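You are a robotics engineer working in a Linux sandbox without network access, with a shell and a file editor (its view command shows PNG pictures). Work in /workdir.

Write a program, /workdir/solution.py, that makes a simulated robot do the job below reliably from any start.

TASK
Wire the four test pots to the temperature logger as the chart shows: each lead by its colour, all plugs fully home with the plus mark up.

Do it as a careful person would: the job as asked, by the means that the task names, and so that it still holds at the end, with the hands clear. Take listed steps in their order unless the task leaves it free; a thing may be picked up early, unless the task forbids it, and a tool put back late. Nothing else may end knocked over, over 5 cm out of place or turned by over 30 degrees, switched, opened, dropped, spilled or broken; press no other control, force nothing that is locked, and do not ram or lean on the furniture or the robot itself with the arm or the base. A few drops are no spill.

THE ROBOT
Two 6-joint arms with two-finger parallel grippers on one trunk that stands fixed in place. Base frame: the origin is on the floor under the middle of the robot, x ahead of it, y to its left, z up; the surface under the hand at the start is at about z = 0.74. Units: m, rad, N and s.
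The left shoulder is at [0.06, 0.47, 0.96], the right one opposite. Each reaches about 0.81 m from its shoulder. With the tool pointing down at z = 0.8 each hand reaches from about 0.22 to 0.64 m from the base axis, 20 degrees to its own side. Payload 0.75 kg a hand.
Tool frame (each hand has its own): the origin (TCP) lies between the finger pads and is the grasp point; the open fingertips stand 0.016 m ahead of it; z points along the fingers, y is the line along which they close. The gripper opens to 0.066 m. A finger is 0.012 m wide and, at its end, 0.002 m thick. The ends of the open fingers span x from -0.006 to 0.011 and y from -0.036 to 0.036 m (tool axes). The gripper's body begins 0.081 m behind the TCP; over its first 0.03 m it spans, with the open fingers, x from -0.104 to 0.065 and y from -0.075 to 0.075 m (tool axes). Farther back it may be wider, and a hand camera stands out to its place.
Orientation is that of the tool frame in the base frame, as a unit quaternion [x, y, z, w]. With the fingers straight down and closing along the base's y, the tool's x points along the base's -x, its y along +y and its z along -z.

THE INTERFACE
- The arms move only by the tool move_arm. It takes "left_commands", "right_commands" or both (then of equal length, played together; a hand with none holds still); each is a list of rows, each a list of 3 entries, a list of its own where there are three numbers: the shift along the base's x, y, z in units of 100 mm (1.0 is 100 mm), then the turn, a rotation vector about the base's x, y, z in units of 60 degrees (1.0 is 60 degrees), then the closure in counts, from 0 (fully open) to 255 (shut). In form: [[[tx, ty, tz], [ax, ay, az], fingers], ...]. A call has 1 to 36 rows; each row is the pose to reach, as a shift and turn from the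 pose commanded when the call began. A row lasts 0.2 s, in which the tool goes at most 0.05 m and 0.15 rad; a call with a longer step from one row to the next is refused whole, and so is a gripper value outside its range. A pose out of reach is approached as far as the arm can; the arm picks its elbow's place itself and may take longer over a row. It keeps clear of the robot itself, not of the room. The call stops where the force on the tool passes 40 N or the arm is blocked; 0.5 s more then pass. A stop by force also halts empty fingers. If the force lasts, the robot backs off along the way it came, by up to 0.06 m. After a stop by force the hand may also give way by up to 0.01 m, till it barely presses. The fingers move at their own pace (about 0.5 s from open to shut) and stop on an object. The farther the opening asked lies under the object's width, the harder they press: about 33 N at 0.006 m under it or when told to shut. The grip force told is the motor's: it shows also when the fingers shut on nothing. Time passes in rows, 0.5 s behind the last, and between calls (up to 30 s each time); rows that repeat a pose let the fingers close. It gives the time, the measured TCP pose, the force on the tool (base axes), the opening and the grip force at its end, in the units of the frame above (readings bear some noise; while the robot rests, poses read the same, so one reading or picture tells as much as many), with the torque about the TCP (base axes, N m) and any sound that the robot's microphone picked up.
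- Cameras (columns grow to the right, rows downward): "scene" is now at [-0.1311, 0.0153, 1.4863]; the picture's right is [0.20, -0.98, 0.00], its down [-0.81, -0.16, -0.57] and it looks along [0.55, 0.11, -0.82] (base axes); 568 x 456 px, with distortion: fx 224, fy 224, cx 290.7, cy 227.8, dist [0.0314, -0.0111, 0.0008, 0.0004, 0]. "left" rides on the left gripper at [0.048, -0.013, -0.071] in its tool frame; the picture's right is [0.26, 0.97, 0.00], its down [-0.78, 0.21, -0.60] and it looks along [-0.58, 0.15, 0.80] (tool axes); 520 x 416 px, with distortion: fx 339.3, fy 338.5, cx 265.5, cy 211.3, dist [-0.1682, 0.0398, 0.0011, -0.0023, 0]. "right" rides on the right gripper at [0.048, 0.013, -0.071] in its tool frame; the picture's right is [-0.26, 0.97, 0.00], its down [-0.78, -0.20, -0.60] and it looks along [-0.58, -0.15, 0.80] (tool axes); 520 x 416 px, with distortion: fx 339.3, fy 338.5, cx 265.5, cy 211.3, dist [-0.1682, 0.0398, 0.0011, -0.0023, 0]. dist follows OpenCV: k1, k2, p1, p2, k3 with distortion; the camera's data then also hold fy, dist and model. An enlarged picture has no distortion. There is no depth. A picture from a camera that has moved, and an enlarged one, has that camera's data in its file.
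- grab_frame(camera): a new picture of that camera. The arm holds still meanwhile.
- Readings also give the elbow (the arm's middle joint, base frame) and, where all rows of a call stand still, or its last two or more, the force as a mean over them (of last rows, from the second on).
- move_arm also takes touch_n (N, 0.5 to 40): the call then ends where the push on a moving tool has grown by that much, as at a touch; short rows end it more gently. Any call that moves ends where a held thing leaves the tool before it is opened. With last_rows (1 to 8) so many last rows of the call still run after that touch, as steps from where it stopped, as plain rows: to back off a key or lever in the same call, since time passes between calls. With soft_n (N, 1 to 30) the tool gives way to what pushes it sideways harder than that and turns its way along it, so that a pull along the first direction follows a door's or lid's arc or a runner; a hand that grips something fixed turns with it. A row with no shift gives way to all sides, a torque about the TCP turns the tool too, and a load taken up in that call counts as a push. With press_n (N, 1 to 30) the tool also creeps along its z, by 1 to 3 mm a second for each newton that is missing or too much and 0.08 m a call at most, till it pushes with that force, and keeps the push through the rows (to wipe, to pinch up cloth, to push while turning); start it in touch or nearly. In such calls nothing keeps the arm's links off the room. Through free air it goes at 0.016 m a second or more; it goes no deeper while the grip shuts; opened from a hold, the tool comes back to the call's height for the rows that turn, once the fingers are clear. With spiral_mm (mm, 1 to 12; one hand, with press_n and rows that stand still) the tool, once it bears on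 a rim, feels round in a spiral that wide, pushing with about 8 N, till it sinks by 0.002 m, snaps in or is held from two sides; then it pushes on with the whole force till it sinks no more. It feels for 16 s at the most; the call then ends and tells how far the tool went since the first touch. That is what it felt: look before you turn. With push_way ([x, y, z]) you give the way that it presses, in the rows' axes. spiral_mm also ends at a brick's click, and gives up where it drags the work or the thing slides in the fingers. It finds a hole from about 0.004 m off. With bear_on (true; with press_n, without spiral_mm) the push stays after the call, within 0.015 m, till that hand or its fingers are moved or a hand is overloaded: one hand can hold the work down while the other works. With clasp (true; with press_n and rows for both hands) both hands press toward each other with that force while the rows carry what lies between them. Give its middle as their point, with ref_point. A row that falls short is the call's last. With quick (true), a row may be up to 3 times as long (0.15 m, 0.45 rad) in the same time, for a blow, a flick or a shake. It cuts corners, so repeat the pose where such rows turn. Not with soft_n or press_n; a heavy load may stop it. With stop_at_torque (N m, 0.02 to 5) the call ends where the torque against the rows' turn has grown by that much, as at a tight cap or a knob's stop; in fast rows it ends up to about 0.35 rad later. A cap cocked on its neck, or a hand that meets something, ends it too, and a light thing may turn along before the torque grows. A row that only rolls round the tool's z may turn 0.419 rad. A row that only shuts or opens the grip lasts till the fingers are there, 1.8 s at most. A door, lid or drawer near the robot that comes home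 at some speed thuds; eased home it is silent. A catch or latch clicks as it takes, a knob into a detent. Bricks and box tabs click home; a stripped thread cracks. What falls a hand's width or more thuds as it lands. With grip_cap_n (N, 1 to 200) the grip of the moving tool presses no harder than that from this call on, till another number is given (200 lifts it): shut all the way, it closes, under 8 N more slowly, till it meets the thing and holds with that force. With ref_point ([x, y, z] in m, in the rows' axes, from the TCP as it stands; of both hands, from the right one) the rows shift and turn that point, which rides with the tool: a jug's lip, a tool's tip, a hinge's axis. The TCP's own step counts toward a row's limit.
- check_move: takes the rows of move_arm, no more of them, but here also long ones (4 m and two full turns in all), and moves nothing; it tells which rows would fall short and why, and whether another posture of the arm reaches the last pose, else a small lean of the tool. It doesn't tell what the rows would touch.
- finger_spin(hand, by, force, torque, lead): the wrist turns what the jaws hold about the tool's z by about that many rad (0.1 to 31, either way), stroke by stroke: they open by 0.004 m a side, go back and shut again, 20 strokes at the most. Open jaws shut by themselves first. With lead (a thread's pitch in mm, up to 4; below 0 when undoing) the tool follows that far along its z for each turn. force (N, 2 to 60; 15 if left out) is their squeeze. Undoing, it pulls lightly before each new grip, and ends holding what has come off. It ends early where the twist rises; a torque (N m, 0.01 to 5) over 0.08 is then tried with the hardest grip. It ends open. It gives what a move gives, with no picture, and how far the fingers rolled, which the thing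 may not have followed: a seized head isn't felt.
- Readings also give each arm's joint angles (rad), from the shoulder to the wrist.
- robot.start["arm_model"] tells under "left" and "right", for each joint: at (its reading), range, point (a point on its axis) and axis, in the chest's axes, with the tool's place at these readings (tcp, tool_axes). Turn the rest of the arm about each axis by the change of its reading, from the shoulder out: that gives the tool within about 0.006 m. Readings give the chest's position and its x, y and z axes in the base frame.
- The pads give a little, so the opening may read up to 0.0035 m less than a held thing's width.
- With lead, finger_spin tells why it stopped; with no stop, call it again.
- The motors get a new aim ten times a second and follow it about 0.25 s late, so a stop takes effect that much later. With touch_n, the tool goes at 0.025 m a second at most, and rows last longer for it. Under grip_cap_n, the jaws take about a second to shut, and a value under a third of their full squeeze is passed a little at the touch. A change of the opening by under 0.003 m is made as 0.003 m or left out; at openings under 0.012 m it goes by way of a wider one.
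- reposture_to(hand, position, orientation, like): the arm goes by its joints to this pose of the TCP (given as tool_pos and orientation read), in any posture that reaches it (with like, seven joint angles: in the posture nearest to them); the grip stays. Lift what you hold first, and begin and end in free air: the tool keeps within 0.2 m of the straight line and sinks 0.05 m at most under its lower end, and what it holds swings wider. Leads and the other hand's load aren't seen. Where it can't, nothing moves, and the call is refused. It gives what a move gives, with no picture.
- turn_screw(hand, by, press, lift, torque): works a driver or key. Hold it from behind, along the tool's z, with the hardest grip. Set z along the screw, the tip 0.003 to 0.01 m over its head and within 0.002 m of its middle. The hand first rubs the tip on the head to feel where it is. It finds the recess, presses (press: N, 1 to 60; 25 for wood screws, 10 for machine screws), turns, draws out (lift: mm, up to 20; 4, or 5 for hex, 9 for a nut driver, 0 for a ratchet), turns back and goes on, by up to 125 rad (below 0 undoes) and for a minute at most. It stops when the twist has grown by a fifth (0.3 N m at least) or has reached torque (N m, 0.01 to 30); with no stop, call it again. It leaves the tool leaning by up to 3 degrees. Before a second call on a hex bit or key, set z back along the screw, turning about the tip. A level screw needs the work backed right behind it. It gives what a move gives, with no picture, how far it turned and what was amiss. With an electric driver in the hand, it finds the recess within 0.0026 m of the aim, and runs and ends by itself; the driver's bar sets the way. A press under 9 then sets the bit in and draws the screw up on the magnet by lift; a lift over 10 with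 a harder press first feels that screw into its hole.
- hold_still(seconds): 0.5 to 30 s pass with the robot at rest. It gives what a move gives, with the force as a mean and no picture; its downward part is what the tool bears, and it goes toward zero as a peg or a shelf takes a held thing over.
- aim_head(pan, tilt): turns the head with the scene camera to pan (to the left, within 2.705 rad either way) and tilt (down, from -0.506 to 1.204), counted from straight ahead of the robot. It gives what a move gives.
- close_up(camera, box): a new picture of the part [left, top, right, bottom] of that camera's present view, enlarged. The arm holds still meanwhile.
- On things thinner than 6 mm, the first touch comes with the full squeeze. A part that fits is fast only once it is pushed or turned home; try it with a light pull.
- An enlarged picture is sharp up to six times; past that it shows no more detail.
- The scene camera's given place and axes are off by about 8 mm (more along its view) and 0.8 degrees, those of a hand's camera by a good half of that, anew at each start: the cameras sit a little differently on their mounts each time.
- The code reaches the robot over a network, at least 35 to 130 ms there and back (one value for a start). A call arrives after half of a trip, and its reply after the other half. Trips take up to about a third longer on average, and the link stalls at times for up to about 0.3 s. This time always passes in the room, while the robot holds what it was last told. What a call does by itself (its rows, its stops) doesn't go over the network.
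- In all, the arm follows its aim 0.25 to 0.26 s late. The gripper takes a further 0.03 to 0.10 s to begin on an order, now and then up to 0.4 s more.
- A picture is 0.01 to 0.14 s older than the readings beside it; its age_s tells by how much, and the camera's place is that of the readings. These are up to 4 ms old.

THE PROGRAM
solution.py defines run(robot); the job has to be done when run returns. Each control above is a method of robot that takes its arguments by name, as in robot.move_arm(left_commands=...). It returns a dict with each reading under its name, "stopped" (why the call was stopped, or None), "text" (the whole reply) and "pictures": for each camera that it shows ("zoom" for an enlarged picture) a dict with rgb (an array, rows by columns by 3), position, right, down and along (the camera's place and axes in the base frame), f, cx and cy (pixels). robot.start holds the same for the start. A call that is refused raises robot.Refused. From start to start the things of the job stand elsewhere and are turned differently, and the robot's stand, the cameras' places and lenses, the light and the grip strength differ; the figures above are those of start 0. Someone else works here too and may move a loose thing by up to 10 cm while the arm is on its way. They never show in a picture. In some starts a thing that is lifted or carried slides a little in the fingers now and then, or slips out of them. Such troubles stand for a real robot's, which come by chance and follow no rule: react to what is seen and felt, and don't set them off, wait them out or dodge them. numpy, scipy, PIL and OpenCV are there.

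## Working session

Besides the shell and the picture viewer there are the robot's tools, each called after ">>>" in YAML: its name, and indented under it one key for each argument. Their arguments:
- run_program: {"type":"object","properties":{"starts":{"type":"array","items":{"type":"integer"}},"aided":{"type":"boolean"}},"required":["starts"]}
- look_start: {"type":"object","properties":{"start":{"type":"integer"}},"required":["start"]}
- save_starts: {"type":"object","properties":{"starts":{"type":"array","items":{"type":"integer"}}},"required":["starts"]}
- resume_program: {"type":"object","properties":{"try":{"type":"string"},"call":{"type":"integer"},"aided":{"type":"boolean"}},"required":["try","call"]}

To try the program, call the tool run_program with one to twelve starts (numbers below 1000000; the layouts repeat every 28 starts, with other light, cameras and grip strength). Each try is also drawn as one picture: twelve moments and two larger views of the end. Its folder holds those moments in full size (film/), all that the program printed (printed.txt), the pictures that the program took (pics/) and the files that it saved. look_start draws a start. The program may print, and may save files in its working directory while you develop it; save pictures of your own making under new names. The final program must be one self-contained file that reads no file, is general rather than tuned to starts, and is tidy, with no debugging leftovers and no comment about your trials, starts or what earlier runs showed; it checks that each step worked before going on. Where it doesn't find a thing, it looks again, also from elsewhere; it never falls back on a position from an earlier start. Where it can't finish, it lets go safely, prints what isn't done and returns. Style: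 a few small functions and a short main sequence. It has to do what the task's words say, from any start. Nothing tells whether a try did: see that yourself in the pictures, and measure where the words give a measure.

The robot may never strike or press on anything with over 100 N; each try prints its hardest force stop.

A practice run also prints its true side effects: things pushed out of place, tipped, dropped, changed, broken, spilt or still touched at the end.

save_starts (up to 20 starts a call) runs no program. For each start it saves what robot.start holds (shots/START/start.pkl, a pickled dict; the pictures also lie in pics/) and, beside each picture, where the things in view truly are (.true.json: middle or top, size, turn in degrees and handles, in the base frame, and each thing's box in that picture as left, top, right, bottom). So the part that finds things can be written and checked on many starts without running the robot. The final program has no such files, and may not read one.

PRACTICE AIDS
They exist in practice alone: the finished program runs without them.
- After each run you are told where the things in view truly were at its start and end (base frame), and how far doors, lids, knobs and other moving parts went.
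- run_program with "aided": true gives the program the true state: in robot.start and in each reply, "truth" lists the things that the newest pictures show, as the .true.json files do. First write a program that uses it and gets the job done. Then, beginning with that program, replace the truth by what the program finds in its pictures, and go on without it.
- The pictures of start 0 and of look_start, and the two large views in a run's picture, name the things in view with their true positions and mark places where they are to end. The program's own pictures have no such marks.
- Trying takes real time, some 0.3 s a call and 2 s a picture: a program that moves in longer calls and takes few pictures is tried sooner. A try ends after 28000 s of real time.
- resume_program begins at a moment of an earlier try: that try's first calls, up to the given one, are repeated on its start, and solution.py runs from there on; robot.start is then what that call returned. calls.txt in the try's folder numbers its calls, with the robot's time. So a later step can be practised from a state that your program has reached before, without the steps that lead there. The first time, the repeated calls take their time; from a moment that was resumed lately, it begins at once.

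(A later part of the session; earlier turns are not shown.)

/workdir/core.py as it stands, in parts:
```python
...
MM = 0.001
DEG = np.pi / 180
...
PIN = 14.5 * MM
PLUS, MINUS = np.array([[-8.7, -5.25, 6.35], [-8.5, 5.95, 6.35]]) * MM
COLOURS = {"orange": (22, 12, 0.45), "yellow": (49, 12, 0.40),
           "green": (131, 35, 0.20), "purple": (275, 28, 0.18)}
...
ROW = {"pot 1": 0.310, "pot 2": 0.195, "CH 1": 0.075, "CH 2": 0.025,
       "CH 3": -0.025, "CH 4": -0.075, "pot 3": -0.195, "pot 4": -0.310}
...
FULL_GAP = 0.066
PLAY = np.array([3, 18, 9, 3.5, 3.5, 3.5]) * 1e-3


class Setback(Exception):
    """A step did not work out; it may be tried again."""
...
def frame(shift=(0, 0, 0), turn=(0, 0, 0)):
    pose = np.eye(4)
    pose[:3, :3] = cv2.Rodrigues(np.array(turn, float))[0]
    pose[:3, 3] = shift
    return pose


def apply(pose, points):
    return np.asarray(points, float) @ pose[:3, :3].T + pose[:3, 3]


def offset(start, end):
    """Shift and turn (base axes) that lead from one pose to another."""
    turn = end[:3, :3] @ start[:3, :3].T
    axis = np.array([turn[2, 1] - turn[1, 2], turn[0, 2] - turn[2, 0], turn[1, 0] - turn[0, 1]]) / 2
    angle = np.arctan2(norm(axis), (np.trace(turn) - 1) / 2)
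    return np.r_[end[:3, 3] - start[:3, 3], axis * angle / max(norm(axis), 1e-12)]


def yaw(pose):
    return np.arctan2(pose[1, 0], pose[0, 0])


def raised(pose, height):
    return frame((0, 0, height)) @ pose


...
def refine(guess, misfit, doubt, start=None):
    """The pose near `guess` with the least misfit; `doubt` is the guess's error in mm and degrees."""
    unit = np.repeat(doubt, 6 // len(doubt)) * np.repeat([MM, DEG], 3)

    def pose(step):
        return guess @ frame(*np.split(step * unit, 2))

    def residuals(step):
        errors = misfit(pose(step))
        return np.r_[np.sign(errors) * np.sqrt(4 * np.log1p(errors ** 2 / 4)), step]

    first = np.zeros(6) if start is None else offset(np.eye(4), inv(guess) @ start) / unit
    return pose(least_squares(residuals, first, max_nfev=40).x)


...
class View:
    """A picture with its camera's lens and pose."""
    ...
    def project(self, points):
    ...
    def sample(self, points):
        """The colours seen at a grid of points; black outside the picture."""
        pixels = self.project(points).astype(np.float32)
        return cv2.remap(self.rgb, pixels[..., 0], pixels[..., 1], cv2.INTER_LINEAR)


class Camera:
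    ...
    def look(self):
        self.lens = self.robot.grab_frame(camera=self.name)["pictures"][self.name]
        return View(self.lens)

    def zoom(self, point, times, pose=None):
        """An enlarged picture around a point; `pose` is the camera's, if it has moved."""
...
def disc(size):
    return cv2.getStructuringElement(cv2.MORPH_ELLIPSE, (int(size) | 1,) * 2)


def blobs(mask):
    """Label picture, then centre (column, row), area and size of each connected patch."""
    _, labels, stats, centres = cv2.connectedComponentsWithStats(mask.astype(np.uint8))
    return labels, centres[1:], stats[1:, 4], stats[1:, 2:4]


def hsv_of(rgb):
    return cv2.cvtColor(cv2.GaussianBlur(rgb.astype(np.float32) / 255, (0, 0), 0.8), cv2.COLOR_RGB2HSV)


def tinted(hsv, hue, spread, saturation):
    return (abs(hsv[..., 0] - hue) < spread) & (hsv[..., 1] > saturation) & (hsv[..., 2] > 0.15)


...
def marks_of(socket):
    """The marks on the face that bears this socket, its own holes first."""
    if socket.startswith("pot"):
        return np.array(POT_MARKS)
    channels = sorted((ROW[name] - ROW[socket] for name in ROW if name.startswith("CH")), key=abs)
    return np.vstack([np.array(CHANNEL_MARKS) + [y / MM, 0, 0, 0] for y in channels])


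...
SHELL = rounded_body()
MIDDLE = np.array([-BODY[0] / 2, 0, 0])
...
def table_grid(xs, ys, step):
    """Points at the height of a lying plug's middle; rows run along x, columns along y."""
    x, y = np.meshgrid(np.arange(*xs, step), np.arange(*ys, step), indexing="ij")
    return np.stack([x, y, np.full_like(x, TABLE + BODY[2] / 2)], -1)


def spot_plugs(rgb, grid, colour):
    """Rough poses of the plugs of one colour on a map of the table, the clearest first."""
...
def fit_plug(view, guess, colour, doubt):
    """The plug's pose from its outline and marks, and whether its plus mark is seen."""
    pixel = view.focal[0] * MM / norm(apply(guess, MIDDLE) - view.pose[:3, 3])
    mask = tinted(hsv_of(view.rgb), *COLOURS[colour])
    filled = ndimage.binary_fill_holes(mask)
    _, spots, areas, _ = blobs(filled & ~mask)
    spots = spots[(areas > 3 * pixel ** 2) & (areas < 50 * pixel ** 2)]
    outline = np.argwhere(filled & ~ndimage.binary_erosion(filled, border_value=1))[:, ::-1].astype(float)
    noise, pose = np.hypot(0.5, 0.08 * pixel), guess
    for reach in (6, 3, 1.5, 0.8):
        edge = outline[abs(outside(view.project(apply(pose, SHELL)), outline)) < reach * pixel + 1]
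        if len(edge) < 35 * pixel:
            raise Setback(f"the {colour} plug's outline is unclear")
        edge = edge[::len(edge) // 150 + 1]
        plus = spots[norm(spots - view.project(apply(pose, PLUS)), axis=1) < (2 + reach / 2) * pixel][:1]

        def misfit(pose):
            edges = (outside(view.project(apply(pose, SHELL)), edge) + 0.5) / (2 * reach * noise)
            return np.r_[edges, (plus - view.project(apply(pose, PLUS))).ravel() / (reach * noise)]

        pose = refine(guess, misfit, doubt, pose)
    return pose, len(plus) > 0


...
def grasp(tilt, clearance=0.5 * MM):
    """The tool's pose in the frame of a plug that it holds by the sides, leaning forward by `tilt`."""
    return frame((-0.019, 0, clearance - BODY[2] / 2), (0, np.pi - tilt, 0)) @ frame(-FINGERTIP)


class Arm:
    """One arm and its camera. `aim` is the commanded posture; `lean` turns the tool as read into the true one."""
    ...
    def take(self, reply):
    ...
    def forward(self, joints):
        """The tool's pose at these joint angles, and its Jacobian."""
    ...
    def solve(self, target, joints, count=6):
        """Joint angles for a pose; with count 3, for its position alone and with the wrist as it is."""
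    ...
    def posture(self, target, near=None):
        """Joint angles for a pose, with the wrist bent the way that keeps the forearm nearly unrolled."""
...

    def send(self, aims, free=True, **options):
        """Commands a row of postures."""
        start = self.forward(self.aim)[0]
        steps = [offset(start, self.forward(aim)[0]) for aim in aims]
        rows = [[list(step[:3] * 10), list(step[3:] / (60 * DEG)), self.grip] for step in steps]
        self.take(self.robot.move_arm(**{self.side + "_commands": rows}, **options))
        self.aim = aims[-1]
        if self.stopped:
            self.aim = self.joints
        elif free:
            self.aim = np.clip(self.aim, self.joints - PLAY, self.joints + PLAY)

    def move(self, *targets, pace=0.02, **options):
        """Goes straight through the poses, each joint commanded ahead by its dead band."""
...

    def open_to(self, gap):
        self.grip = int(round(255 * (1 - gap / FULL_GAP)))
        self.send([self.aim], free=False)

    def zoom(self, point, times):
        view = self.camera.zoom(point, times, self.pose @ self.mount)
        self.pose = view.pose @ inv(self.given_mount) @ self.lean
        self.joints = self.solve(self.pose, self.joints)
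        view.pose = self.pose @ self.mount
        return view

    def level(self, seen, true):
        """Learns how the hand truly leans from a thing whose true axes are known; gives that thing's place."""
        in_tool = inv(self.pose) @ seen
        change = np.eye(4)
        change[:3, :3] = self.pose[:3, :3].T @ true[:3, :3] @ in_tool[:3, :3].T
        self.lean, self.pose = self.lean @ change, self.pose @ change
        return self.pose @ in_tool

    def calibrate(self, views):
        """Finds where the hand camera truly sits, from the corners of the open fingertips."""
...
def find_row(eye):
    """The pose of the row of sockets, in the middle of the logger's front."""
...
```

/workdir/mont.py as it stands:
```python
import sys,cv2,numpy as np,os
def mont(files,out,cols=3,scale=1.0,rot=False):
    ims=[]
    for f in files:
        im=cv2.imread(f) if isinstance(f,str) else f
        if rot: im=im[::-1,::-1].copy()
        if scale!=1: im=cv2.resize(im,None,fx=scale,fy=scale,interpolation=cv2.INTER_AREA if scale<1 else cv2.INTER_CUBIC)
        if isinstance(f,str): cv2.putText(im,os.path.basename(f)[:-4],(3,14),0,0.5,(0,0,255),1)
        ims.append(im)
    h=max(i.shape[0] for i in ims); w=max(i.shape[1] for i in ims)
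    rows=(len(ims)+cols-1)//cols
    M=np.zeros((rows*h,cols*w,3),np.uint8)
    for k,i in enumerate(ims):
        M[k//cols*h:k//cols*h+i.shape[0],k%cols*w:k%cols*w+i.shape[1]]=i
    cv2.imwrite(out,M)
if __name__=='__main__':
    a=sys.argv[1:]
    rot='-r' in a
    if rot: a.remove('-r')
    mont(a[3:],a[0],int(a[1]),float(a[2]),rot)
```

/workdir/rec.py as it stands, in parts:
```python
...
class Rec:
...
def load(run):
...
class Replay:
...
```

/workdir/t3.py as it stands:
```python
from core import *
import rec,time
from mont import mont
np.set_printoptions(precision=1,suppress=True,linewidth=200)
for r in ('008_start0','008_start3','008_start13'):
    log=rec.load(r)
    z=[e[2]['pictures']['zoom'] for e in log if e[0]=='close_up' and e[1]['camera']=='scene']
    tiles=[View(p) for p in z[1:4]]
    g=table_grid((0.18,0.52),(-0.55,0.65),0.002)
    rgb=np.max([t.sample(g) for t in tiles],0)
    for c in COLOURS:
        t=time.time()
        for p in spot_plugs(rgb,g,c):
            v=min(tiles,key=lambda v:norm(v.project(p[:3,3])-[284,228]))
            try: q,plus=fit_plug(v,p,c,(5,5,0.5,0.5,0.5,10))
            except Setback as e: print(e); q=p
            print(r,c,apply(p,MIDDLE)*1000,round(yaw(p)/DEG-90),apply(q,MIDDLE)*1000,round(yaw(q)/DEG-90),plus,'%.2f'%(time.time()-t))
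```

```bash
cd /workdir; python3 - <<'E'
s=open('core.py').read()
s=s.replace("return pose(least_squares(residuals, first, max_nfev=40).x)","return pose(least_squares(lambda shifted: residuals(shifted - 1), first + 1, max_nfev=30, ftol=1e-4).x - 1)")
s=s.replace('''    mask = tinted(hsv_of(view.rgb), *COLOURS[colour])
    filled = ndimage.binary_fill_holes(mask)
    _, spots, areas, _ = blobs(filled & ~mask)
    spots = spots[(areas > 3 * pixel ** 2) & (areas < 50 * pixel ** 2)]
''','''    hsv = hsv_of(view.rgb)
    filled = ndimage.binary_fill_holes(tinted(hsv, *COLOURS[colour]))
    ink = hsv[..., 2] < 0.8 * cv2.morphologyEx(hsv[..., 2], cv2.MORPH_CLOSE, disc(3 * pixel + 2))
    _, spots, areas, _ = blobs(filled & ink)
    spots = spots[(areas > 7 * pixel ** 2) & (areas < 50 * pixel ** 2)]
''')
open('core.py','w').write(s)
E
python3 t3.py
```

```text
008_start0 orange [340.  472.  746.3] -60 [337.1 469.9 746.3] -60 True 0.37
008_start0 orange [348.  438.  746.3] -50 [347.5 436.9 746.5] -53 True 0.41
008_start0 yellow [440.  240.  746.3] -100 [439.5 240.3 746.5] -99 True 0.33
008_start0 yellow [452.  310.  746.3] -100 [449.5 310.  746.5] -98 True 0.37
008_start0 green [ 346.  -184.   746.3] -70 [ 345.6 -183.8  745.9] -69 True 0.34
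008_start0 green [ 372.  -248.   746.3] -70 [ 371.2 -248.8  746. ] -69 True 0.39
008_start0 purple [456.   28.  746.3] -100 [455.4  28.1 746.2] -99 True 0.34
008_start0 purple [470.   98.  746.3] -100 [469.4  97.2 746.1] -99 True 0.38
008_start3 orange [420.  426.  746.3] -60 [419.1 424.7 746.1] -65 True 0.33
008_start3 orange [462.  364.  746.3] -70 [458.2 363.  746.2] -66 True 0.37
008_start3 yellow [472.  202.  746.3] -90 [471.5 201.1 746.2] -91 True 0.32
008_start3 yellow [484.  270.  746.3] -90 [482.9 269.4 746.2] -94 True 0.36
008_start3 green [ 370.  -210.   746.3] -90 [ 370.3 -209.8  746. ] -89 True 0.32
008_start3 green [ 372.  -280.   746.3] -90 [ 372.5 -279.6  746.1] -89 True 0.36
008_start3 purple [420.  -78.  746.3] -120 [418.1 -76.  746.2] -119 True 0.32
008_start3 purple [ 386.  -138.   746.3] -120 [ 383.9 -136.7  746.2] -119 True 0.35
008_start13 orange [448.  404.  746.3] -90 [447.8 402.5 745.9] -97 True 0.32
008_start13 orange [470.  474.  746.3] -100 [468.8 474.4 746. ] -102 True 0.36
008_start13 yellow [448.  262.  746.3] -110 [445.2 261.3 746.1] -115 True 0.33
008_start13 yellow [406.  204.  746.3] -120 [405.5 204.1 746.2] -123 True 0.36
008_start13 green [ 380.  -246.   746.3] -120 [ 379.  -245.2  746.2] -121 True 0.32
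008_start13 green [ 344.  -306.   746.3] -120 [ 342.1 -304.7  746.3] -122 True 0.36
008_start13 purple [ 430.  -112.   746.3] -110 [ 429.1 -110.2  746.1] -104 True 0.32
008_start13 purple [ 412.  -180.   746.3] -110 [ 410.6 -177.8  746.1] -105 True 0.36
```

```bash
cd /workdir; cat > dbg.py <<'E'
"""development only: overlays and printing"""
import core, cv2, numpy as np, os
from core import *
np.set_printoptions(precision=1,suppress=True,linewidth=200)
def show(T): v=offset(np.eye(4),T); return f'{v[:3]*1000} {v[3:]/DEG}'
OUT='ov'; count=[0]
def save(im,tag):
    os.makedirs(OUT,exist_ok=True); count[0]+=1
    cv2.imwrite(f'{OUT}/{count[0]:03d}{tag}.jpg',im[::-1,::-1,::-1] if im.shape[1]==520 else im[...,::-1],[1,92])
def P(p): return tuple(int(round(v*16)) for v in p)
def draw_plug(im,view,pose,col=(255,0,0)):
    pts=view.project(apply(pose,SHELL)); h=cv2.convexHull(np.round(pts*16).astype(np.int32))
    cv2.polylines(im,[h],True,col,1,cv2.LINE_AA,4)
    for m in (PLUS,MINUS,(PIN,0.0055,0),(PIN,-0.0055,0)): cv2.circle(im,P(view.project(apply(pose,m))),32,col,1,cv2.LINE_AA,4)
def hook(mod):
    f0,s0=core.fit_plug,core.find_socket
    def fit_plug(view,guess,colour,*a,**k):
        im=view.rgb.copy(); hand=im.shape[1]==520
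        try: r=f0(view,guess,colour,*a,**k)
        except Setback:
            draw_plug(im,view,guess,(0,0,255)); save(im,'plugfail'); raise
        if hand: draw_plug(im,view,r[0]); save(im,'plug')
        return r
    def find_socket(view,guess,socket,*a,**k):
        im=view.rgb.copy()
        def draw(p,col):
            for m in core.marks_of(socket): cv2.circle(im,P(view.project(apply(p,(0,m[0]*MM,m[1]*MM)))),32,col,1,cv2.LINE_AA,4)
        try: r=s0(view,guess,socket,*a,**k)
        except Setback:
            draw(guess,(0,0,255)); save(im,'sockfail'); raise
        draw(r[0],(255,0,0)); save(im,'sock'); return r
    mod.fit_plug=fit_plug; mod.find_socket=find_socket
E
cat > solution.py <<'E'
import sys; sys.path.insert(0,'/workdir')
from core import *
from rec import Rec
import dbg; from dbg import show
dbg.hook(sys.modules[__name__]) if __name__ in sys.modules else None
class M: pass
dbg.hook(M); fit_plug=M.fit_plug; find_socket=M.find_socket
def run(robot):
    main(Rec(robot))
def sight_plug(arm, guess, colour):
    middle = apply(guess, MIDDLE)
    view = arm.zoom(middle, 1.5)
    grid = table_grid(middle[0] + [-0.06, 0.06], middle[1] + [-0.06, 0.06], 1.5 * MM) if 0 else table_grid((middle[0]-0.06,middle[0]+0.06),(middle[1]-0.06,middle[1]+0.06),1.5*MM)
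    rough = min(spot_plugs(view.sample(grid), grid, colour), key=lambda p: norm(offset(p, guess)*[1,1,1,.03,.03,.03]))
    seen, plus = fit_plug(view, rough, colour, (10, 5))
    print('  plug',show(inv(guess)@seen),plus)
    return arm.level(seen, frame(turn=(0, 0, yaw(seen))))
def main(robot):
    arms={s:Arm(robot,s) for s in ('left','right')}
    eye=Camera(robot,'scene')
    park={s:frame((0.30,y,1.0))@frame(turn=(0,np.pi,0)) for s,y in (('left',0.56),('right',-0.50))}
    for s,a in arms.items():
        v0=View(a.camera.lens); a.move(park[s]); a.calibrate([v0,a.camera.look()])
    robot.aim_head(pan=0.05,tilt=0.75)
    row=find_row(eye); print('row',show(row))
    tiles=[eye.zoom(np.array([0.38,y,0.75]),4.5) for y in (0.38,0.05,-0.28)]
    g=table_grid((0.18,row[0,3]),(-0.55,0.65),0.002)
    rgb=np.max([t.sample(g) for t in tiles],0)
    colour='yellow'
    plug=max(spot_plugs(rgb,g,colour),key=lambda p:p[1,3])
    a=arms['left']; hold=grasp(25*DEG,1*MM)
    a.move(raised(plug,0.055)@hold)
    plug=sight_plug(a,plug,colour)
    a.move(raised(plug,0.03)@hold)
    plug=sight_plug(a,plug,colour)
    a.open_to(0.04)
    a.move(raised(plug,0.014)@hold)
    plug=sight_plug(a,plug,colour); print('lean',show(a.lean))
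    a.move(plug@hold); print('down',offset(plug@hold,a.pose)*1000)
    plug=sight_plug(a,plug,colour); print('before closing',show(hold@inv(a.pose)@plug))
    a.open_to(0); print('gap',a.gap)
    def held(prev):
        v=a.zoom(apply(a.pose@prev,(0.0,0,0)),1.7)
        p,plus=fit_plug(v,a.pose@prev,colour,(3,1,2,1,4,1)); h=inv(a.pose)@p
        print('  held',show(hold@h),plus); return h,v
    h,_=held(inv(hold))
    n='pot 1'
    S=row@frame((0,ROW[n],0))
    a.move(raised(a.pose,0.035), S@frame((-0.07,0,0))@inv(h))
    for stand in (0.045,0.032,0.023,0.017,None):
        h,v=held(h)
        try:
            seen,c=find_socket(v,S,n,35,(15,4)); old=S
            S=a.level(seen,S); print('  socket',c,show(inv(old)@seen),'lean',show(a.lean))
        except Setback as e: print(e)
        print('plug in socket frame',show(inv(S)@a.pose@h),a.force)
        if stand: a.move(S@frame((-stand,0,0))@inv(h),pace=0.005)
    for k in range(14):
        p=a.forward(a.aim)[0]
        new=a.solve(frame(S[:3,0]*0.003)@p,a.aim)
        a.send([(new+a.aim)/2,new],free=False)
        print(k,show(inv(S)@a.pose@h),a.force,a.stopped,a.robot.last.get('sound',''))
        if k%3==1: held(h)
        if a.stopped: break
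    eye.zoom(S[:3,3],6)
E
```

```text
(no output)
```

>>> run_program:
  starts: [0]

```text
start 0: the program ran to its end; ended at 48 s after 48 calls; force stops 1, the hardest at 40 N; side effects: yellow lead a is still touched; picture: runs/010_start0/film.png
truly, at the start (base frame, m): yellow lead middle [0.346, 0.286, 0.742]; yellow plug middle [0.456, 0.306, 0.746], turned -98.0 degrees; yellow plug middle [0.446, 0.237, 0.746], turned -98.0 degrees; green lead middle [0.266, -0.255, 0.742]; green plug middle [0.352, -0.184, 0.746], turned -69.0 degrees; green plug middle [0.378, -0.249, 0.746], turned -69.0 degrees; orange lead middle [0.263, 0.395, 0.743]; orange plug middle [0.344, 0.465, 0.746], turned -60.0 degrees; orange plug middle [0.355, 0.433, 0.746], turned -52.0 degrees; purple lead middle [0.365, 0.081, 0.742]; purple plug middle [0.476, 0.094, 0.746], turned -102.0 degrees; purple plug middle [0.462, 0.026, 0.746], turned -102.0 degrees
truly, at the end (base frame, m): yellow lead middle [0.365, 0.326, 0.743]; yellow plug middle [0.501, 0.39, 0.763], turned -91.0 degrees; yellow plug middle [0.446, 0.237, 0.746], turned -103.0 degrees; green lead middle [0.266, -0.255, 0.742]; green plug middle [0.352, -0.184, 0.746], turned -69.0 degrees; green plug middle [0.378, -0.249, 0.746], turned -69.0 degrees; orange lead middle [0.257, 0.399, 0.743]; orange plug middle [0.344, 0.466, 0.746], turned -61.0 degrees; orange plug middle [0.346, 0.437, 0.746], turned -56.0 degrees; purple lead middle [0.365, 0.081, 0.742]; purple plug middle [0.476, 0.094, 0.746], turned -102.0 degrees; purple plug middle [0.462, 0.026, 0.746], turned -102.0 degrees
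row [524.6  82.6 777.5] [ 0.  0. -0.]
  plug [ 4.  -0.2 -3.7] [-0.9  4.   2.3] True
  plug [-2.5  0.   0.6] [ 0.4 -2.9  0.1] True
  plug [ 0.4  0.4 -0.6] [ 0.2 -1.6  0.5] True
lean [0. 0. 0.] [-0.3  0.5  0.1]
down [-0.6  0.2  1.5 -1.3 -2.4  4.6]
  plug [-0.2 -0.1  0.2] [-1.   1.2 -1.2] True
before closing [ 0.6 -0.3 -0.8] [-1.   1.4 -1.5]
gap 0.0239
  held [ 0.6  0.2 -0.9] [-0.4  1.2 -0.5] True
  held [ 0.9  0.2 -1.1] [-0.3  1.6 -0.5] True
  socket 5 [-3.1  1.   2.7] [ 0.6 -3.4 -0.5] lean [0. 0. 0.] [-1.   2.7 -0.2]
plug in socket frame [-67.7  -2.6   1.7] [-0.7  3.9  0.4] [ 7.4 -2.6 -5.9]
  held [ 0.8  0.1 -1.1] [-0.6  1.6 -0.7] True
  socket 3 [ 2.4  0.  -0.4] [-1.2  5.3 -3.2] lean [0. 0. 0.] [-3.6 -2.6 -2.5]
plug in socket frame [-45.8  -3.4  -6.6] [ 0.9 -5.5  3.3] [-5.3 -0.3  4.4]
  held [ 0.9  0.1 -1.1] [-0.6  1.5 -0.7] True
  socket 3 [ 2.6 -1.  -0. ] [0.4 0.6 2.1] lean [0. 0. 0.] [-2.3 -3.2 -0.7]
plug in socket frame [-36.1   2.9  -4.8] [-0.3 -0.3 -2.1] [-8.3  1.3  2. ]
  held [ 0.9 -0.  -1.1] [-0.7  1.6 -0.8] True
  socket 2 [-0.5 -0.8 -0.5] [ 0.1  0.  -0.1] lean [0. 0. 0.] [-2.2 -3.2 -0.8]
plug in socket frame [-24.3   1.3  -3.7] [-0.3  0.5 -0.2] [-9.3  1.7  1.7]
  held [ 0.8  0.1 -1. ] [-0.6  1.5 -0.6] True
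  socket 2 [ 0.2 -0.2 -0.4] [-0.2  0.   0.1] lean [0. 0. 0.] [-2.4 -3.2 -0.7]
plug in socket frame [-18.4   1.2  -3.6] [0.4 0.3 0.2] [-8.6  2.8  2.9]
0 [-15.3   0.2  -3.2] [0.4 0.4 0.1] [-7.9  1.2  1.4] None 
1 [-12.3  -0.3  -2.9] [0.4 0.4 0.1] [-12.    0.9   3.2] None 
  held [ 0.8  0.1 -1. ] [-0.5  1.4 -0.5] True
2 [-12.   -0.3  -3.2] [0.5 0.7 0.1] [-17.4   1.6   7.7] None 
3 [-12.3  -0.6  -4.1] [0.6 1.2 0.2] [-24.7   2.1   9.7] None 
4 [-11.8  -1.2  -7.4] [0.7 1.8 0.4] [-25.4   2.1   8.6] None 
  held [0.1 0.3 1.4] [-0.5 -5.9  0.2] True
5 [-11.   -1.2  -9.2] [0.7 2.1 0.4] [-26.6   2.6   8.2] None 
6 [-10.4  -1.1 -11.6] [0.8 2.6 0.5] [-28.6   3.    7.2] None 
7 [ -9.4  -1.5 -14.4] [0.8 3.2 0.5] [-30.3   3.2   6. ] None 
  held [-2.1  0.6  5. ] [ -0.7 -18.    0.8] True
8 [ -8.2  -1.3 -16.7] [0.9 3.3 0.5] [-31.6   2.1   3.6] None 
9 [ -6.9  -1.5 -18.8] [0.9 3.6 0.5] [-31.6   3.4   4.1] None 
10 [ -5.4  -1.3 -20.4] [1.1 4.1 0.4] [-34.2   2.6   2. ] None 
  held [-4.   0.4  6.4] [ -0.9 -23.    0.2] True
11 [ -5.   -1.7 -20.8] [0.8 4.4 0.6] [-4.3  0.2  5.5] stopped in row 2 (left hand): the force on the tool passed its limit at 40 N (the readings are from after the stop); the commanded pose is now the measured one
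```

```bash
cd /workdir; ls runs/010_start0/ov | tr '\n' ' '; o=runs/010_start0/ov; python3 mont.py v/a.png 3 1 $o/002* $o/004* $o/006* $o/009* $o/011* $o/013* $o/015* $o/017* $o/019*
```

```text
001plug.jpg 002plug.jpg 003plug.jpg 004plug.jpg 005plug.jpg 006plug.jpg 007sock.jpg 008plug.jpg 009sock.jpg 010plug.jpg 011sock.jpg 012plug.jpg 013sock.jpg 014plug.jpg 015sock.jpg 016plug.jpg 017plug.jpg 018plug.jpg 019plug.jpg 
```

View /workdir/v/a.png

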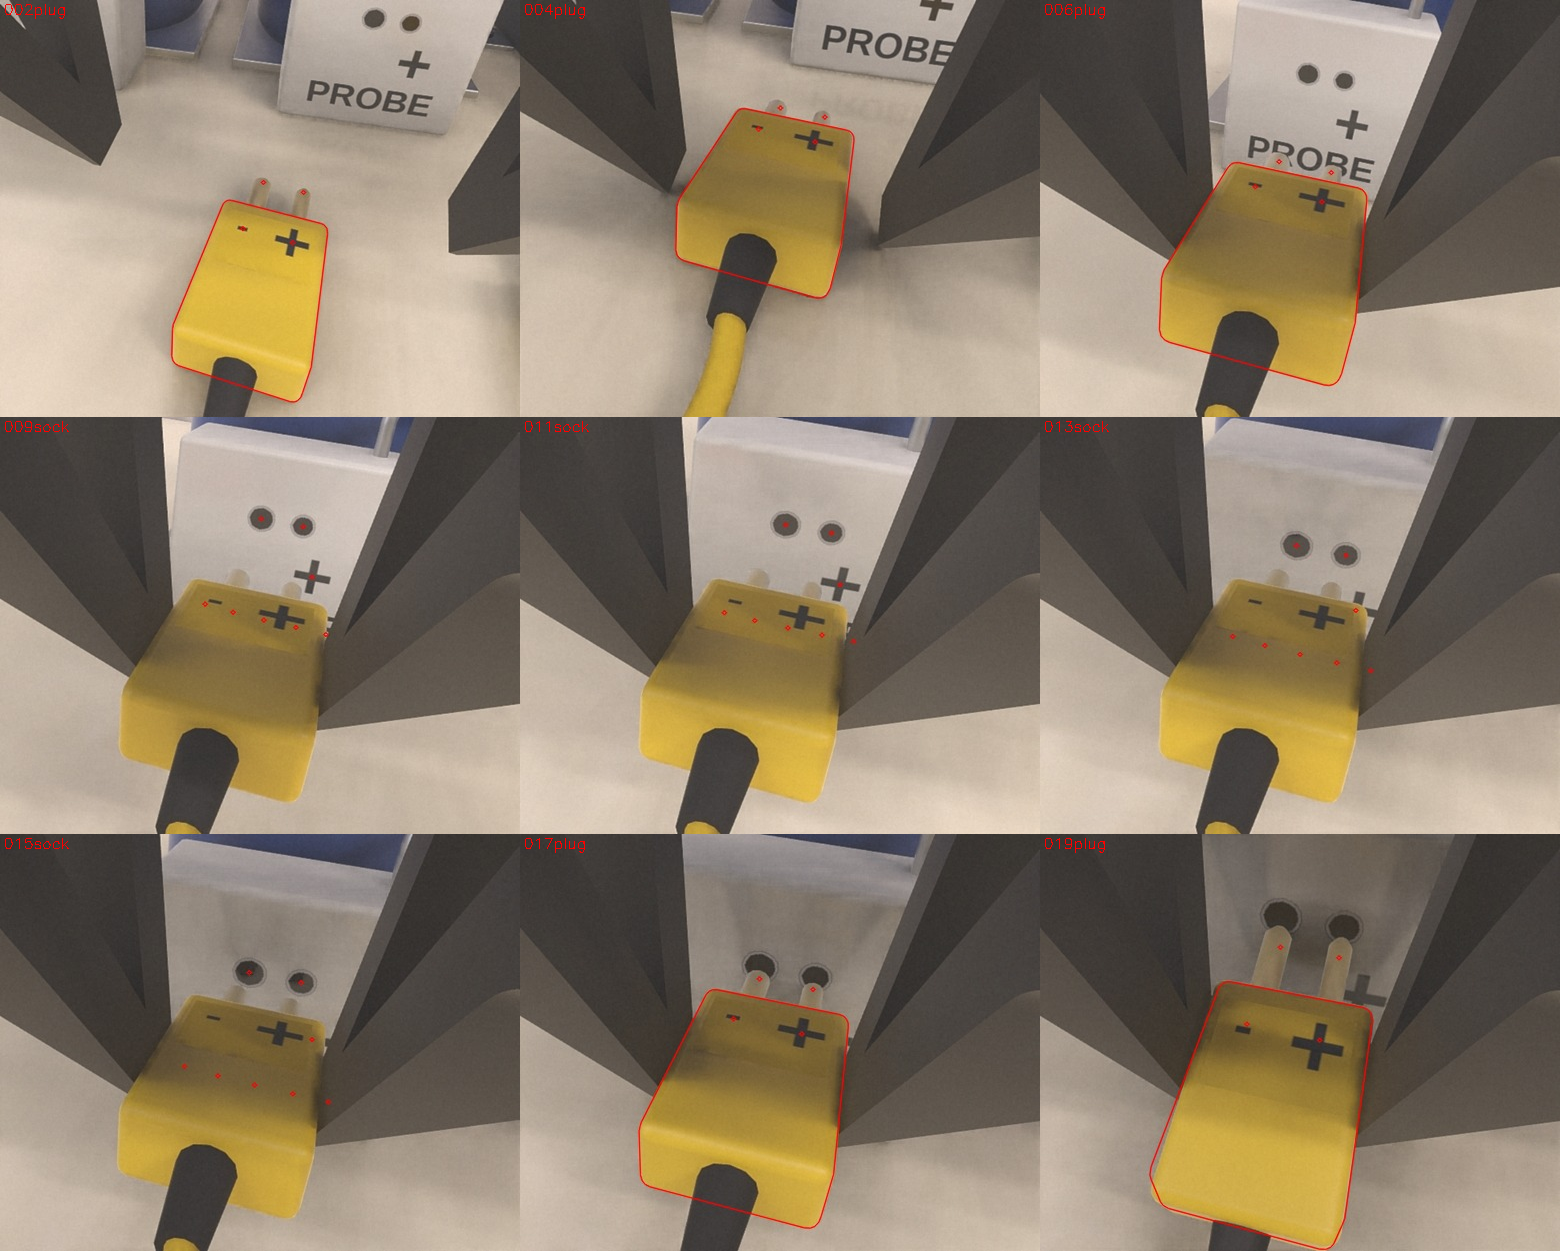

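```bash
cd /workdir; cat > t4.py <<'E'
from core import *
import rec,sys
np.set_printoptions(precision=1,suppress=True,linewidth=200,formatter={'float':lambda v:'%7.2f'%v})
run,side='010_start0','left'
R=rec.Replay(run); a=Arm(R,side); cmd=a.pose.copy(); D=[]
for name,kw,r in R.log[1:]:
    if name!='move_arm' or side+'_commands' not in kw: continue
    row=kw[side+'_commands'][-1]
    new=frame(turn=np.array(row[1])*60*DEG)@cmd; new[:3,3]=cmd[:3,3]+np.array(row[0])/10; cmd=new
    q0=a.joints.copy(); a.take(r); J=a.forward(a.joints)[1]
    W=np.r_[a.force,r[side+'_wrist_torque']]
    lead=a.solve(cmd,a.joints)-a.joints
    if not r['stopped']: D.append((J,lead,W,a.joints-q0,a.joints.copy()))
for J,l,W,dq,q in D: print('lead',l*1000,'dq',dq*1000,'tau',-J.T@W)
print(q)
E
python3 t4.py
```

```text
lead [   5.90   16.32    9.61  -15.35  -18.98   10.57] dq [-1051.09 -343.75  574.10   15.70 -224.93 -1056.22] tau [  -0.47    0.37    0.16   -0.42   -0.37   -0.01]
lead [   4.99   20.63  -21.72  -27.75   -1.18   33.75] dq [ 808.26  628.38   48.11 -460.42 -1083.27 1040.08] tau [   0.27   -0.06   -2.10   -0.09   -1.11   -0.01]
lead [   0.93   19.01  -28.24  -15.32   11.54   19.25] dq [ -18.37  103.58  -83.49  159.90   23.50 -116.77] tau [  -0.02   -0.61   -3.10   -0.10   -1.36    0.01]
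lead [   0.43   18.73  -27.38  -10.53   12.34   12.36] dq [   0.50    0.28   -0.87   -4.79   -0.80    6.90] tau [  -0.27    0.02   -1.86   -0.18   -1.00   -0.06]
lead [   6.65   17.54   -7.18  -32.84    4.84   40.75] dq [  15.68   29.74   45.52 -256.21  -97.24  259.61] tau [   0.12    1.49    1.51    0.07    0.27   -0.01]
lead [   5.29   23.71  -10.96   -6.68    5.61    9.25] dq [  11.31   35.87   22.15 -392.00  -48.72  416.39] tau [  -0.17    4.14    1.33    0.03   -0.23   -0.04]
lead [   4.33   23.55  -10.95    7.26    4.76   -1.02] dq [   0.96    0.15   -0.01  -13.94    0.85   10.27] tau [   0.37    3.34    1.68    0.02   -0.04   -0.08]
lead [   3.60   -7.00   -6.22  -85.54    3.77   93.49] dq [-196.55 -185.99  164.60  262.26  -20.79 -316.98] tau [  -0.36   -1.15    1.81    0.09    0.66    0.04]
lead [   1.00   15.78  -21.01   33.27    9.04  -28.99] dq [  -8.12   56.46  -34.90 -688.61  -30.52  669.64] tau [  -0.44    0.85   -1.17   -0.05   -0.11    0.01]
lead [   0.72   16.51  -23.36  -39.52    8.38   44.75] dq [ -58.97   16.43 -114.02 1237.99   98.86 -1327.09] tau [  -0.13   -0.33   -2.83    0.01   -1.11    0.05]
lead [   8.38   19.00  -26.05  -48.37   10.84   55.54] dq [  10.90   24.30  -57.85  -52.53   51.54   90.87] tau [  -0.02   -0.65   -3.34   -0.05   -1.38    0.02]
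lead [   8.83   16.92  -24.81  -38.86   10.04   44.73] dq [   2.72   15.53  -26.12  -28.51   12.07   31.70] tau [   0.54   -0.05   -2.82   -0.03   -1.26   -0.01]
lead [   7.31   16.08  -24.90  -43.57   11.52   49.30] dq [  -0.17    7.08  -12.09   11.88    4.00  -13.44] tau [  -0.13   -0.54   -2.78   -0.07   -1.13    0.02]
lead [   5.94   16.68  -24.53  -41.93   10.30   46.46] dq [  -0.30    5.67  -12.61    5.26    6.75   -5.72] tau [  -0.56   -0.42   -3.96   -0.14   -1.70    0.02]
lead [   4.02   20.79  -30.54  -39.29    5.26   42.33] dq [   0.27    2.18   -6.30    4.01   10.63   -4.16] tau [  -0.58    0.75   -4.94   -0.29   -2.28   -0.09]
lead [   0.81   23.40  -36.76  -34.80    0.15   33.17] dq [   1.59    3.71   -6.16    1.91   10.74    1.14] tau [  -0.98    0.44   -7.40   -0.31   -3.41   -0.01]
lead [  -2.26   17.97  -38.53  -31.24   -3.59   24.78] dq [   1.49   11.78  -10.67    2.60    9.43    0.63] tau [  -1.05   -0.20   -7.99   -0.35   -3.61   -0.02]
lead [  -2.72   16.79  -42.74  -34.02   -4.28   26.57] dq [  -1.11    7.56   -8.29    8.72    6.43   -9.31] tau [  -0.92   -0.71   -8.71   -0.36   -3.98   -0.02]
lead [  -4.29   13.91  -45.95  -30.57   -7.06   19.78] dq [   0.03    9.30   -9.35    2.29    8.57   -0.49] tau [  -0.82   -1.57   -9.86   -0.44   -4.47   -0.09]
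lead [  -5.23    8.88  -45.89  -36.59  -11.59   24.18] dq [  -0.58   11.47  -12.71   11.55   10.37  -11.46] tau [  -0.88   -2.46  -10.89   -0.48   -4.88   -0.09]
lead [  -6.37    6.35  -51.83  -27.39   -6.30   14.24] dq [  -0.36    9.01   -6.76   -3.86    0.61    3.10] tau [  -1.45   -3.78  -11.97   -0.61   -5.19   -0.10]
lead [  -7.05    3.44  -54.09  -29.47   -6.91   15.20] dq [  -0.80    9.42  -10.53    7.24    6.55   -7.59] tau [  -0.93   -3.69  -11.99   -0.49   -5.29   -0.06]
lead [  -7.46    0.92  -53.62  -30.82  -13.30   18.19] dq [  -1.04    9.07  -13.33    6.33   12.39   -9.43] tau [  -1.44   -5.14  -13.54   -0.65   -5.89   -0.09]
[   0.20    0.50    1.96   -0.16    0.36    0.33]
```

```bash
cd /workdir; python3 - <<'E'
s=open('core.py').read()
a=s.index('    def send('); b=s.index('    def open_to(')
s=s[:a]+'''    def send(self, aims, **options):
        """Commands a row of postures."""
        start = self.forward(self.aim)[0]
        steps = [offset(start, self.forward(aim)[0]) for aim in aims]
        rows = [[list(step[:3] * 10), list(step[3:] / (60 * DEG)), self.grip] for step in steps]
        self.take(self.robot.move_arm(**{self.side + "_commands": rows}, **options))
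        self.aim = self.joints if self.stopped else aims[-1]
        if self.stopped:
            raise Setback(f"the {self.side} arm was stopped: {self.stopped}")

    def move(self, *targets, pace=0.02, free=True):
        """Goes straight through the poses, each joint commanded ahead by its dead band."""
        begin, here, aims = self.joints, self.joints, [self.aim]
        for target in targets:
            first, last = here, self.posture(target, here)
            start = self.forward(first)[0]
            way = offset(start, self.forward(last)[0])
            count = int(max(norm(way[:3]) / pace, norm(way[3:]) / 0.08, abs(last - first).max() / 0.15)) + 1
            for share in np.r_[1:count, count - 0.4, count - 0.1, count] / count:
                joints = self.solve(frame(start[:3, 3] + share * way[:3]), first + share * (last - first), 3)
                moving = abs(joints - here) > 0.3e-3
                aims.append(np.where(moving, joints + np.sign(joints - here) * PLAY, aims[-1] + joints - here))
                here = joints
        for at in range(1, len(aims), 36):
            self.send(aims[at:at + 36])
        if free:
            lead = aims[-1] - here
            slid = (self.joints - begin) * np.sign(lead) > 2e-3 if len(aims) < 8 else abs(lead) > 0.9 * PLAY
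            self.aim = np.where(slid, self.joints + lead, self.aim)

'''+s[b:]
s=s.replace("self.send([self.aim], free=False)","self.send([self.aim])")
s=s.replace("PLAY = np.array([3, 18, 9, 3.5, 3.5, 3.5]) * 1e-3","PLAY = np.array([3, 18, 9, 3.5, 3.5, 3.5]) * 1e-3\nSTIFFNESS = np.array([120, 280, 340, 60, 180, 60])")
open('core.py','w').write(s)
s=open('solution.py').read()
a=s.index("    a.move(raised(a.pose,0.035), S@")
s=s[:a]+'''    a.move(raised(a.pose,0.035), S@frame((-0.095,0,0))@inv(h))
    for stand in (0.055,0.035,0.025,0.018,None):
        h,v=held(h)
        try:
            seen,c=find_socket(v,S,n,35,(15,4) if stand==0.055 else (15,0.5)); old=S
            S=a.level(seen,S); print('  socket',c,show(inv(old)@seen),'lean',show(a.lean))
        except Setback as e: print(e)
        print('plug in socket frame',show(inv(S)@a.pose@h),a.force)
        if stand: a.move(S@frame((-stand,0,0))@inv(h),pace=0.005)
    for stand in (0.014,0.011,0.008,0.005,0.002,-0.001):
        a.move(S@frame((-stand,0,0))@inv(h),pace=0.002,free=False)
        print(stand,show(inv(S)@a.pose@h),a.force,a.robot.last['text'].split('tilt')[-1][12:])
    held(h)
    base=a.aim
    for F in (4,8,12,16,20,24):
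        J=a.forward(a.joints)[1]; f=S[:3,0]*F; r=apply(a.pose@h,(0,0,0))-a.pose[:3,3]
        new=base+J.T@np.r_[f,np.cross(r,f)]/STIFFNESS
        a.send([(new+a.aim)/2,new])
        print(F,show(inv(S)@a.pose@h),a.force,a.robot.last['text'].split('tilt')[-1][12:])
        if F%8==0: held(h)
    a.send([base]); print(show(inv(S)@a.pose@h),a.force)
    a.open_to(0.038); print(show(inv(S)@a.pose@h),a.force); held(h)
    a.move(raised(a.pose,0.03)); a.zoom(S[:3,3],2);a.move(frame((-0.05,0,0.08))@a.pose)
    eye.zoom(S[:3,3],6)
'''
open('solution.py','w').write(s)
E
```

```text
(no output)
```

>>> run_program:
  starts: [0]

```text
start 0: the program ran to its end; ended at 57 s after 54 calls; force stops 0; side effects: none; picture: runs/011_start0/film.png
truly, at the start (base frame, m): yellow lead middle [0.346, 0.286, 0.742]; yellow plug middle [0.456, 0.306, 0.746], turned -98.0 degrees; yellow plug middle [0.446, 0.237, 0.746], turned -98.0 degrees; green lead middle [0.266, -0.255, 0.742]; green plug middle [0.352, -0.184, 0.746], turned -69.0 degrees; green plug middle [0.378, -0.249, 0.746], turned -69.0 degrees; orange lead middle [0.263, 0.395, 0.743]; orange plug middle [0.344, 0.465, 0.746], turned -60.0 degrees; orange plug middle [0.355, 0.433, 0.746], turned -52.0 degrees; purple lead middle [0.365, 0.081, 0.742]; purple plug middle [0.476, 0.094, 0.746], turned -102.0 degrees; purple plug middle [0.462, 0.026, 0.746], turned -102.0 degrees
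truly, at the end (base frame, m): yellow lead middle [0.37, 0.324, 0.749]; yellow plug middle [0.512, 0.39, 0.78], turned -90.0 degrees; yellow plug middle [0.446, 0.237, 0.746], turned -101.0 degrees; green lead middle [0.266, -0.255, 0.742]; green plug middle [0.352, -0.184, 0.746], turned -69.0 degrees; green plug middle [0.378, -0.249, 0.746], turned -69.0 degrees; orange lead middle [0.247, 0.405, 0.742]; orange plug middle [0.344, 0.466, 0.746], turned -64.0 degrees; orange plug middle [0.337, 0.434, 0.746], turned -61.0 degrees; purple lead middle [0.365, 0.081, 0.742]; purple plug middle [0.476, 0.094, 0.746], turned -102.0 degrees; purple plug middle [0.462, 0.026, 0.746], turned -102.0 degrees
row [524.6  82.7 777.5] [ 0.  0. -0.]
  plug [ 1.3 -0.3 -2.7] [-1.4  0.3  2.4] True
  plug [ 0.1 -0.4  0.1] [ 0.2 -0.1 -0.1] True
  plug [ 0.4  0.1 -0.5] [ 0.8 -0.9  0.6] True
lean [0. 0. 0.] [-0.3  0.7  0.2]
down [ 2.4 -0.6  1.9 -7.5 -5.8 12.5]
  plug [-0.1 -0.2  0.4] [-0.8  1.3 -1.2] True
before closing [-2.4 -0.2 -1. ] [-0.4  1.9 -1.8]
gap 0.0239
  held [-3.   0.3 -0.5] [-0.3  1.6  0.1] True
  held [-2.7  0.3 -0.7] [-0.4  1.7 -0. ] True
  socket 8 [0.5 1.2 1.5] [ 0.9 -1.3  1.3] lean [0. 0. 0.] [0.4 0.6 1.2]
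plug in socket frame [-95.6   0.6   3.3] [-0.8  1.1 -2. ] [ 7.1 -3.2 -4.4]
  held [-2.7  0.3 -0.7] [-0.6  1.8 -0.1] True
  socket 4 [ 2.6  0.8 -0.3] [0.6 0.1 0.7] lean [0. 0. 0.] [1.2 0.5 1.6]
plug in socket frame [-58.6   0.7  -4.9] [-0.7  0.3 -0.5] [-7.7  0.9  3.5]
  held [-2.6  0.3 -0.8] [-0.6  1.7 -0.1] True
  socket 2 [-2.3  0.2  0.8] [-0.2 -0.   0.1] lean [0. 0. 0.] [1.1 0.5 1.8]
plug in socket frame [-33.5  -0.   -2.2] [-0.2 -0.1 -0.1] [-7.7  2.1  3.3]
  held [-2.6  0.3 -0.7] [-0.3  1.7  0. ] True
  socket 2 [-0.   0.2  0.3] [-0.1 -0.   0.1] lean [0. 0. 0.] [1.  0.5 1.9]
plug in socket frame [-24.4  -0.5  -1.3] [ 0.6 -0.1  0.2] [-6.3  2.3  3.8]
  held [-2.7  0.3 -0.7] [-0.3  1.8 -0. ] True
  socket 2 [0.2 0.1 0.2] [ 0.6  0.  -0.3] lean [0. 0. 0.] [1.4 0.5 1.4]
plug in socket frame [-19.7  -1.6  -0.7] [-0.3  0.3  0.3] [-6.9  3.2  2.5]
0.014 [-13.3  -0.3  -0.3] [-0.1  0.4 -0.4] [-7.6  1.9  3.4] 75]
0.011 [-11.4  -0.4  -0.5] [-0.   0.4 -0.3] [-9.7  3.6  4.6] 75]
0.008 [-8.5  0.5 -0.8] [ 0.   0.2 -0.4] [-12.4  -0.4   6.1] 75]
0.005 [-6.3  0.1 -0.5] [-0.   0.1 -0.3] [-13.9   3.5   3.9] 75]
0.002 [-5.1  0.3 -0.6] [-0.1  0.2 -0.1] [-19.3   4.9   9.2] 75]
-0.001 [-4.1  0.5 -1.3] [-0.   0.3  0.3] [-28.4   1.7  14.2] 75]
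  held [-2.8  0.2 -0.4] [-1.   0.5 -0.3] True
4 [-4.1  0.5 -1.3] [0.  0.7 0.4] [-28.9   2.7  12.7] 75]
8 [-3.1  0.4 -1.4] [0.1 0.8 0.3] [-32.8   3.3  12.4] 75]
  held [-2.9  0.2 -0.3] [-1.1  0.3 -0.3] True
12 [-2.5  0.4 -1.4] [-0.1  0.7  0.4] [-31.5   1.1  13.8] 75]
16 [-1.8  0.5 -1.6] [0.  0.6 0.5] [-34.7   0.5  13.6] 75]
  held [-2.9  0.1 -0.3] [-1.2  0.4 -0.7] True
20 [ 1.2  0.5 -0.9] [0.  0.1 0. ] [-19.9   0.5  -0.7] 75]
heard: snap
24 [ 2.2  0.7 -1.2] [ 0.2  0.1 -0.6] [-33.6   3.    4.7] 75]
  held [-3.1  0.2 -0.6] [-1.2  1.5 -0.4] True
[ 2.1  0.9 -1.2] [ 0.3  0.2 -0.5] [-13.8   2.5  11.1]
[ 1.5  0.1 -1.2] [-0.2  0.5 -0.6] [-1.1  1.1  0.3]
  held [-2.7  1.   0.2] [-1.5  2.  -0.1] True
```

```bash
cd /workdir; o=runs/011_start0; ls $o/pics | grep zoom.png | tail -3; python3 mont.py v/b.png 2 1 $(ls $o/pics/*zoom.png | tail -2);  python3 mont.py v/c.png 3 1 $(ls $o/ov/* | tail -3); python3 mont.py v/a.png 1 0.9 v/c.png v/b.png; python3 - <<'E'
import rec
for n,k,r in rec.load('011_start0'):
    if 'snap' in r.get('text',''): print({a:b for a,b in r.items() if a not in('text','pictures')})
E
```

```text
058_zoom.png
060_zoom.png
062_zoom.png
{'stopped': None, 'time_s': 49.4, 'left_tool_pos': [0.5125, 0.3917, 0.7907], 'left_orientation': [-0.014, 0.972, 0.012, 0.235], 'left_force': [-19.9, 0.5, -0.7], 'left_wrist_torque': [0.01, 0.5, 0.1], 'left_finger_gap': 0.0239, 'left_grasp_force': 32.6, 'left_joint angles': [0.229, 0.454, 0.0, 2.019, -0.565, 0.251, 0.778], 'left_elbow': [0.24, 0.4282, 1.204], 'right_tool_pos': [0.2974, -0.4996, 1.0083], 'right_orientation': [-0.001, 1.0, 0.01, 0.004], 'right_force': [2.1, -0.4, 0.3], 'right_wrist_torque': [0.01, 0.05, -0.04], 'right_finger_gap': 0.066, 'right_grasp_force': 0.1, 'right_joint angles': [-0.141, -0.384, 0.0, 2.129, 0.021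, 1.391, -0.148], 'right_elbow': [0.0042, -0.4618, 1.2602], "left joints allow a turn about the tool's z of": [3.84, -2.269], 'chest position': [-0.0001, 0.0001, 0.9599], 'chest axes': [[1.0, -0.0001, 0.0001], [0.0001, 1.0, -0.0001], [-0.0001, 0.0001, 1.0]], 'head pan, tilt': [0.051, 0.75], 'heard': 'snap'}
```

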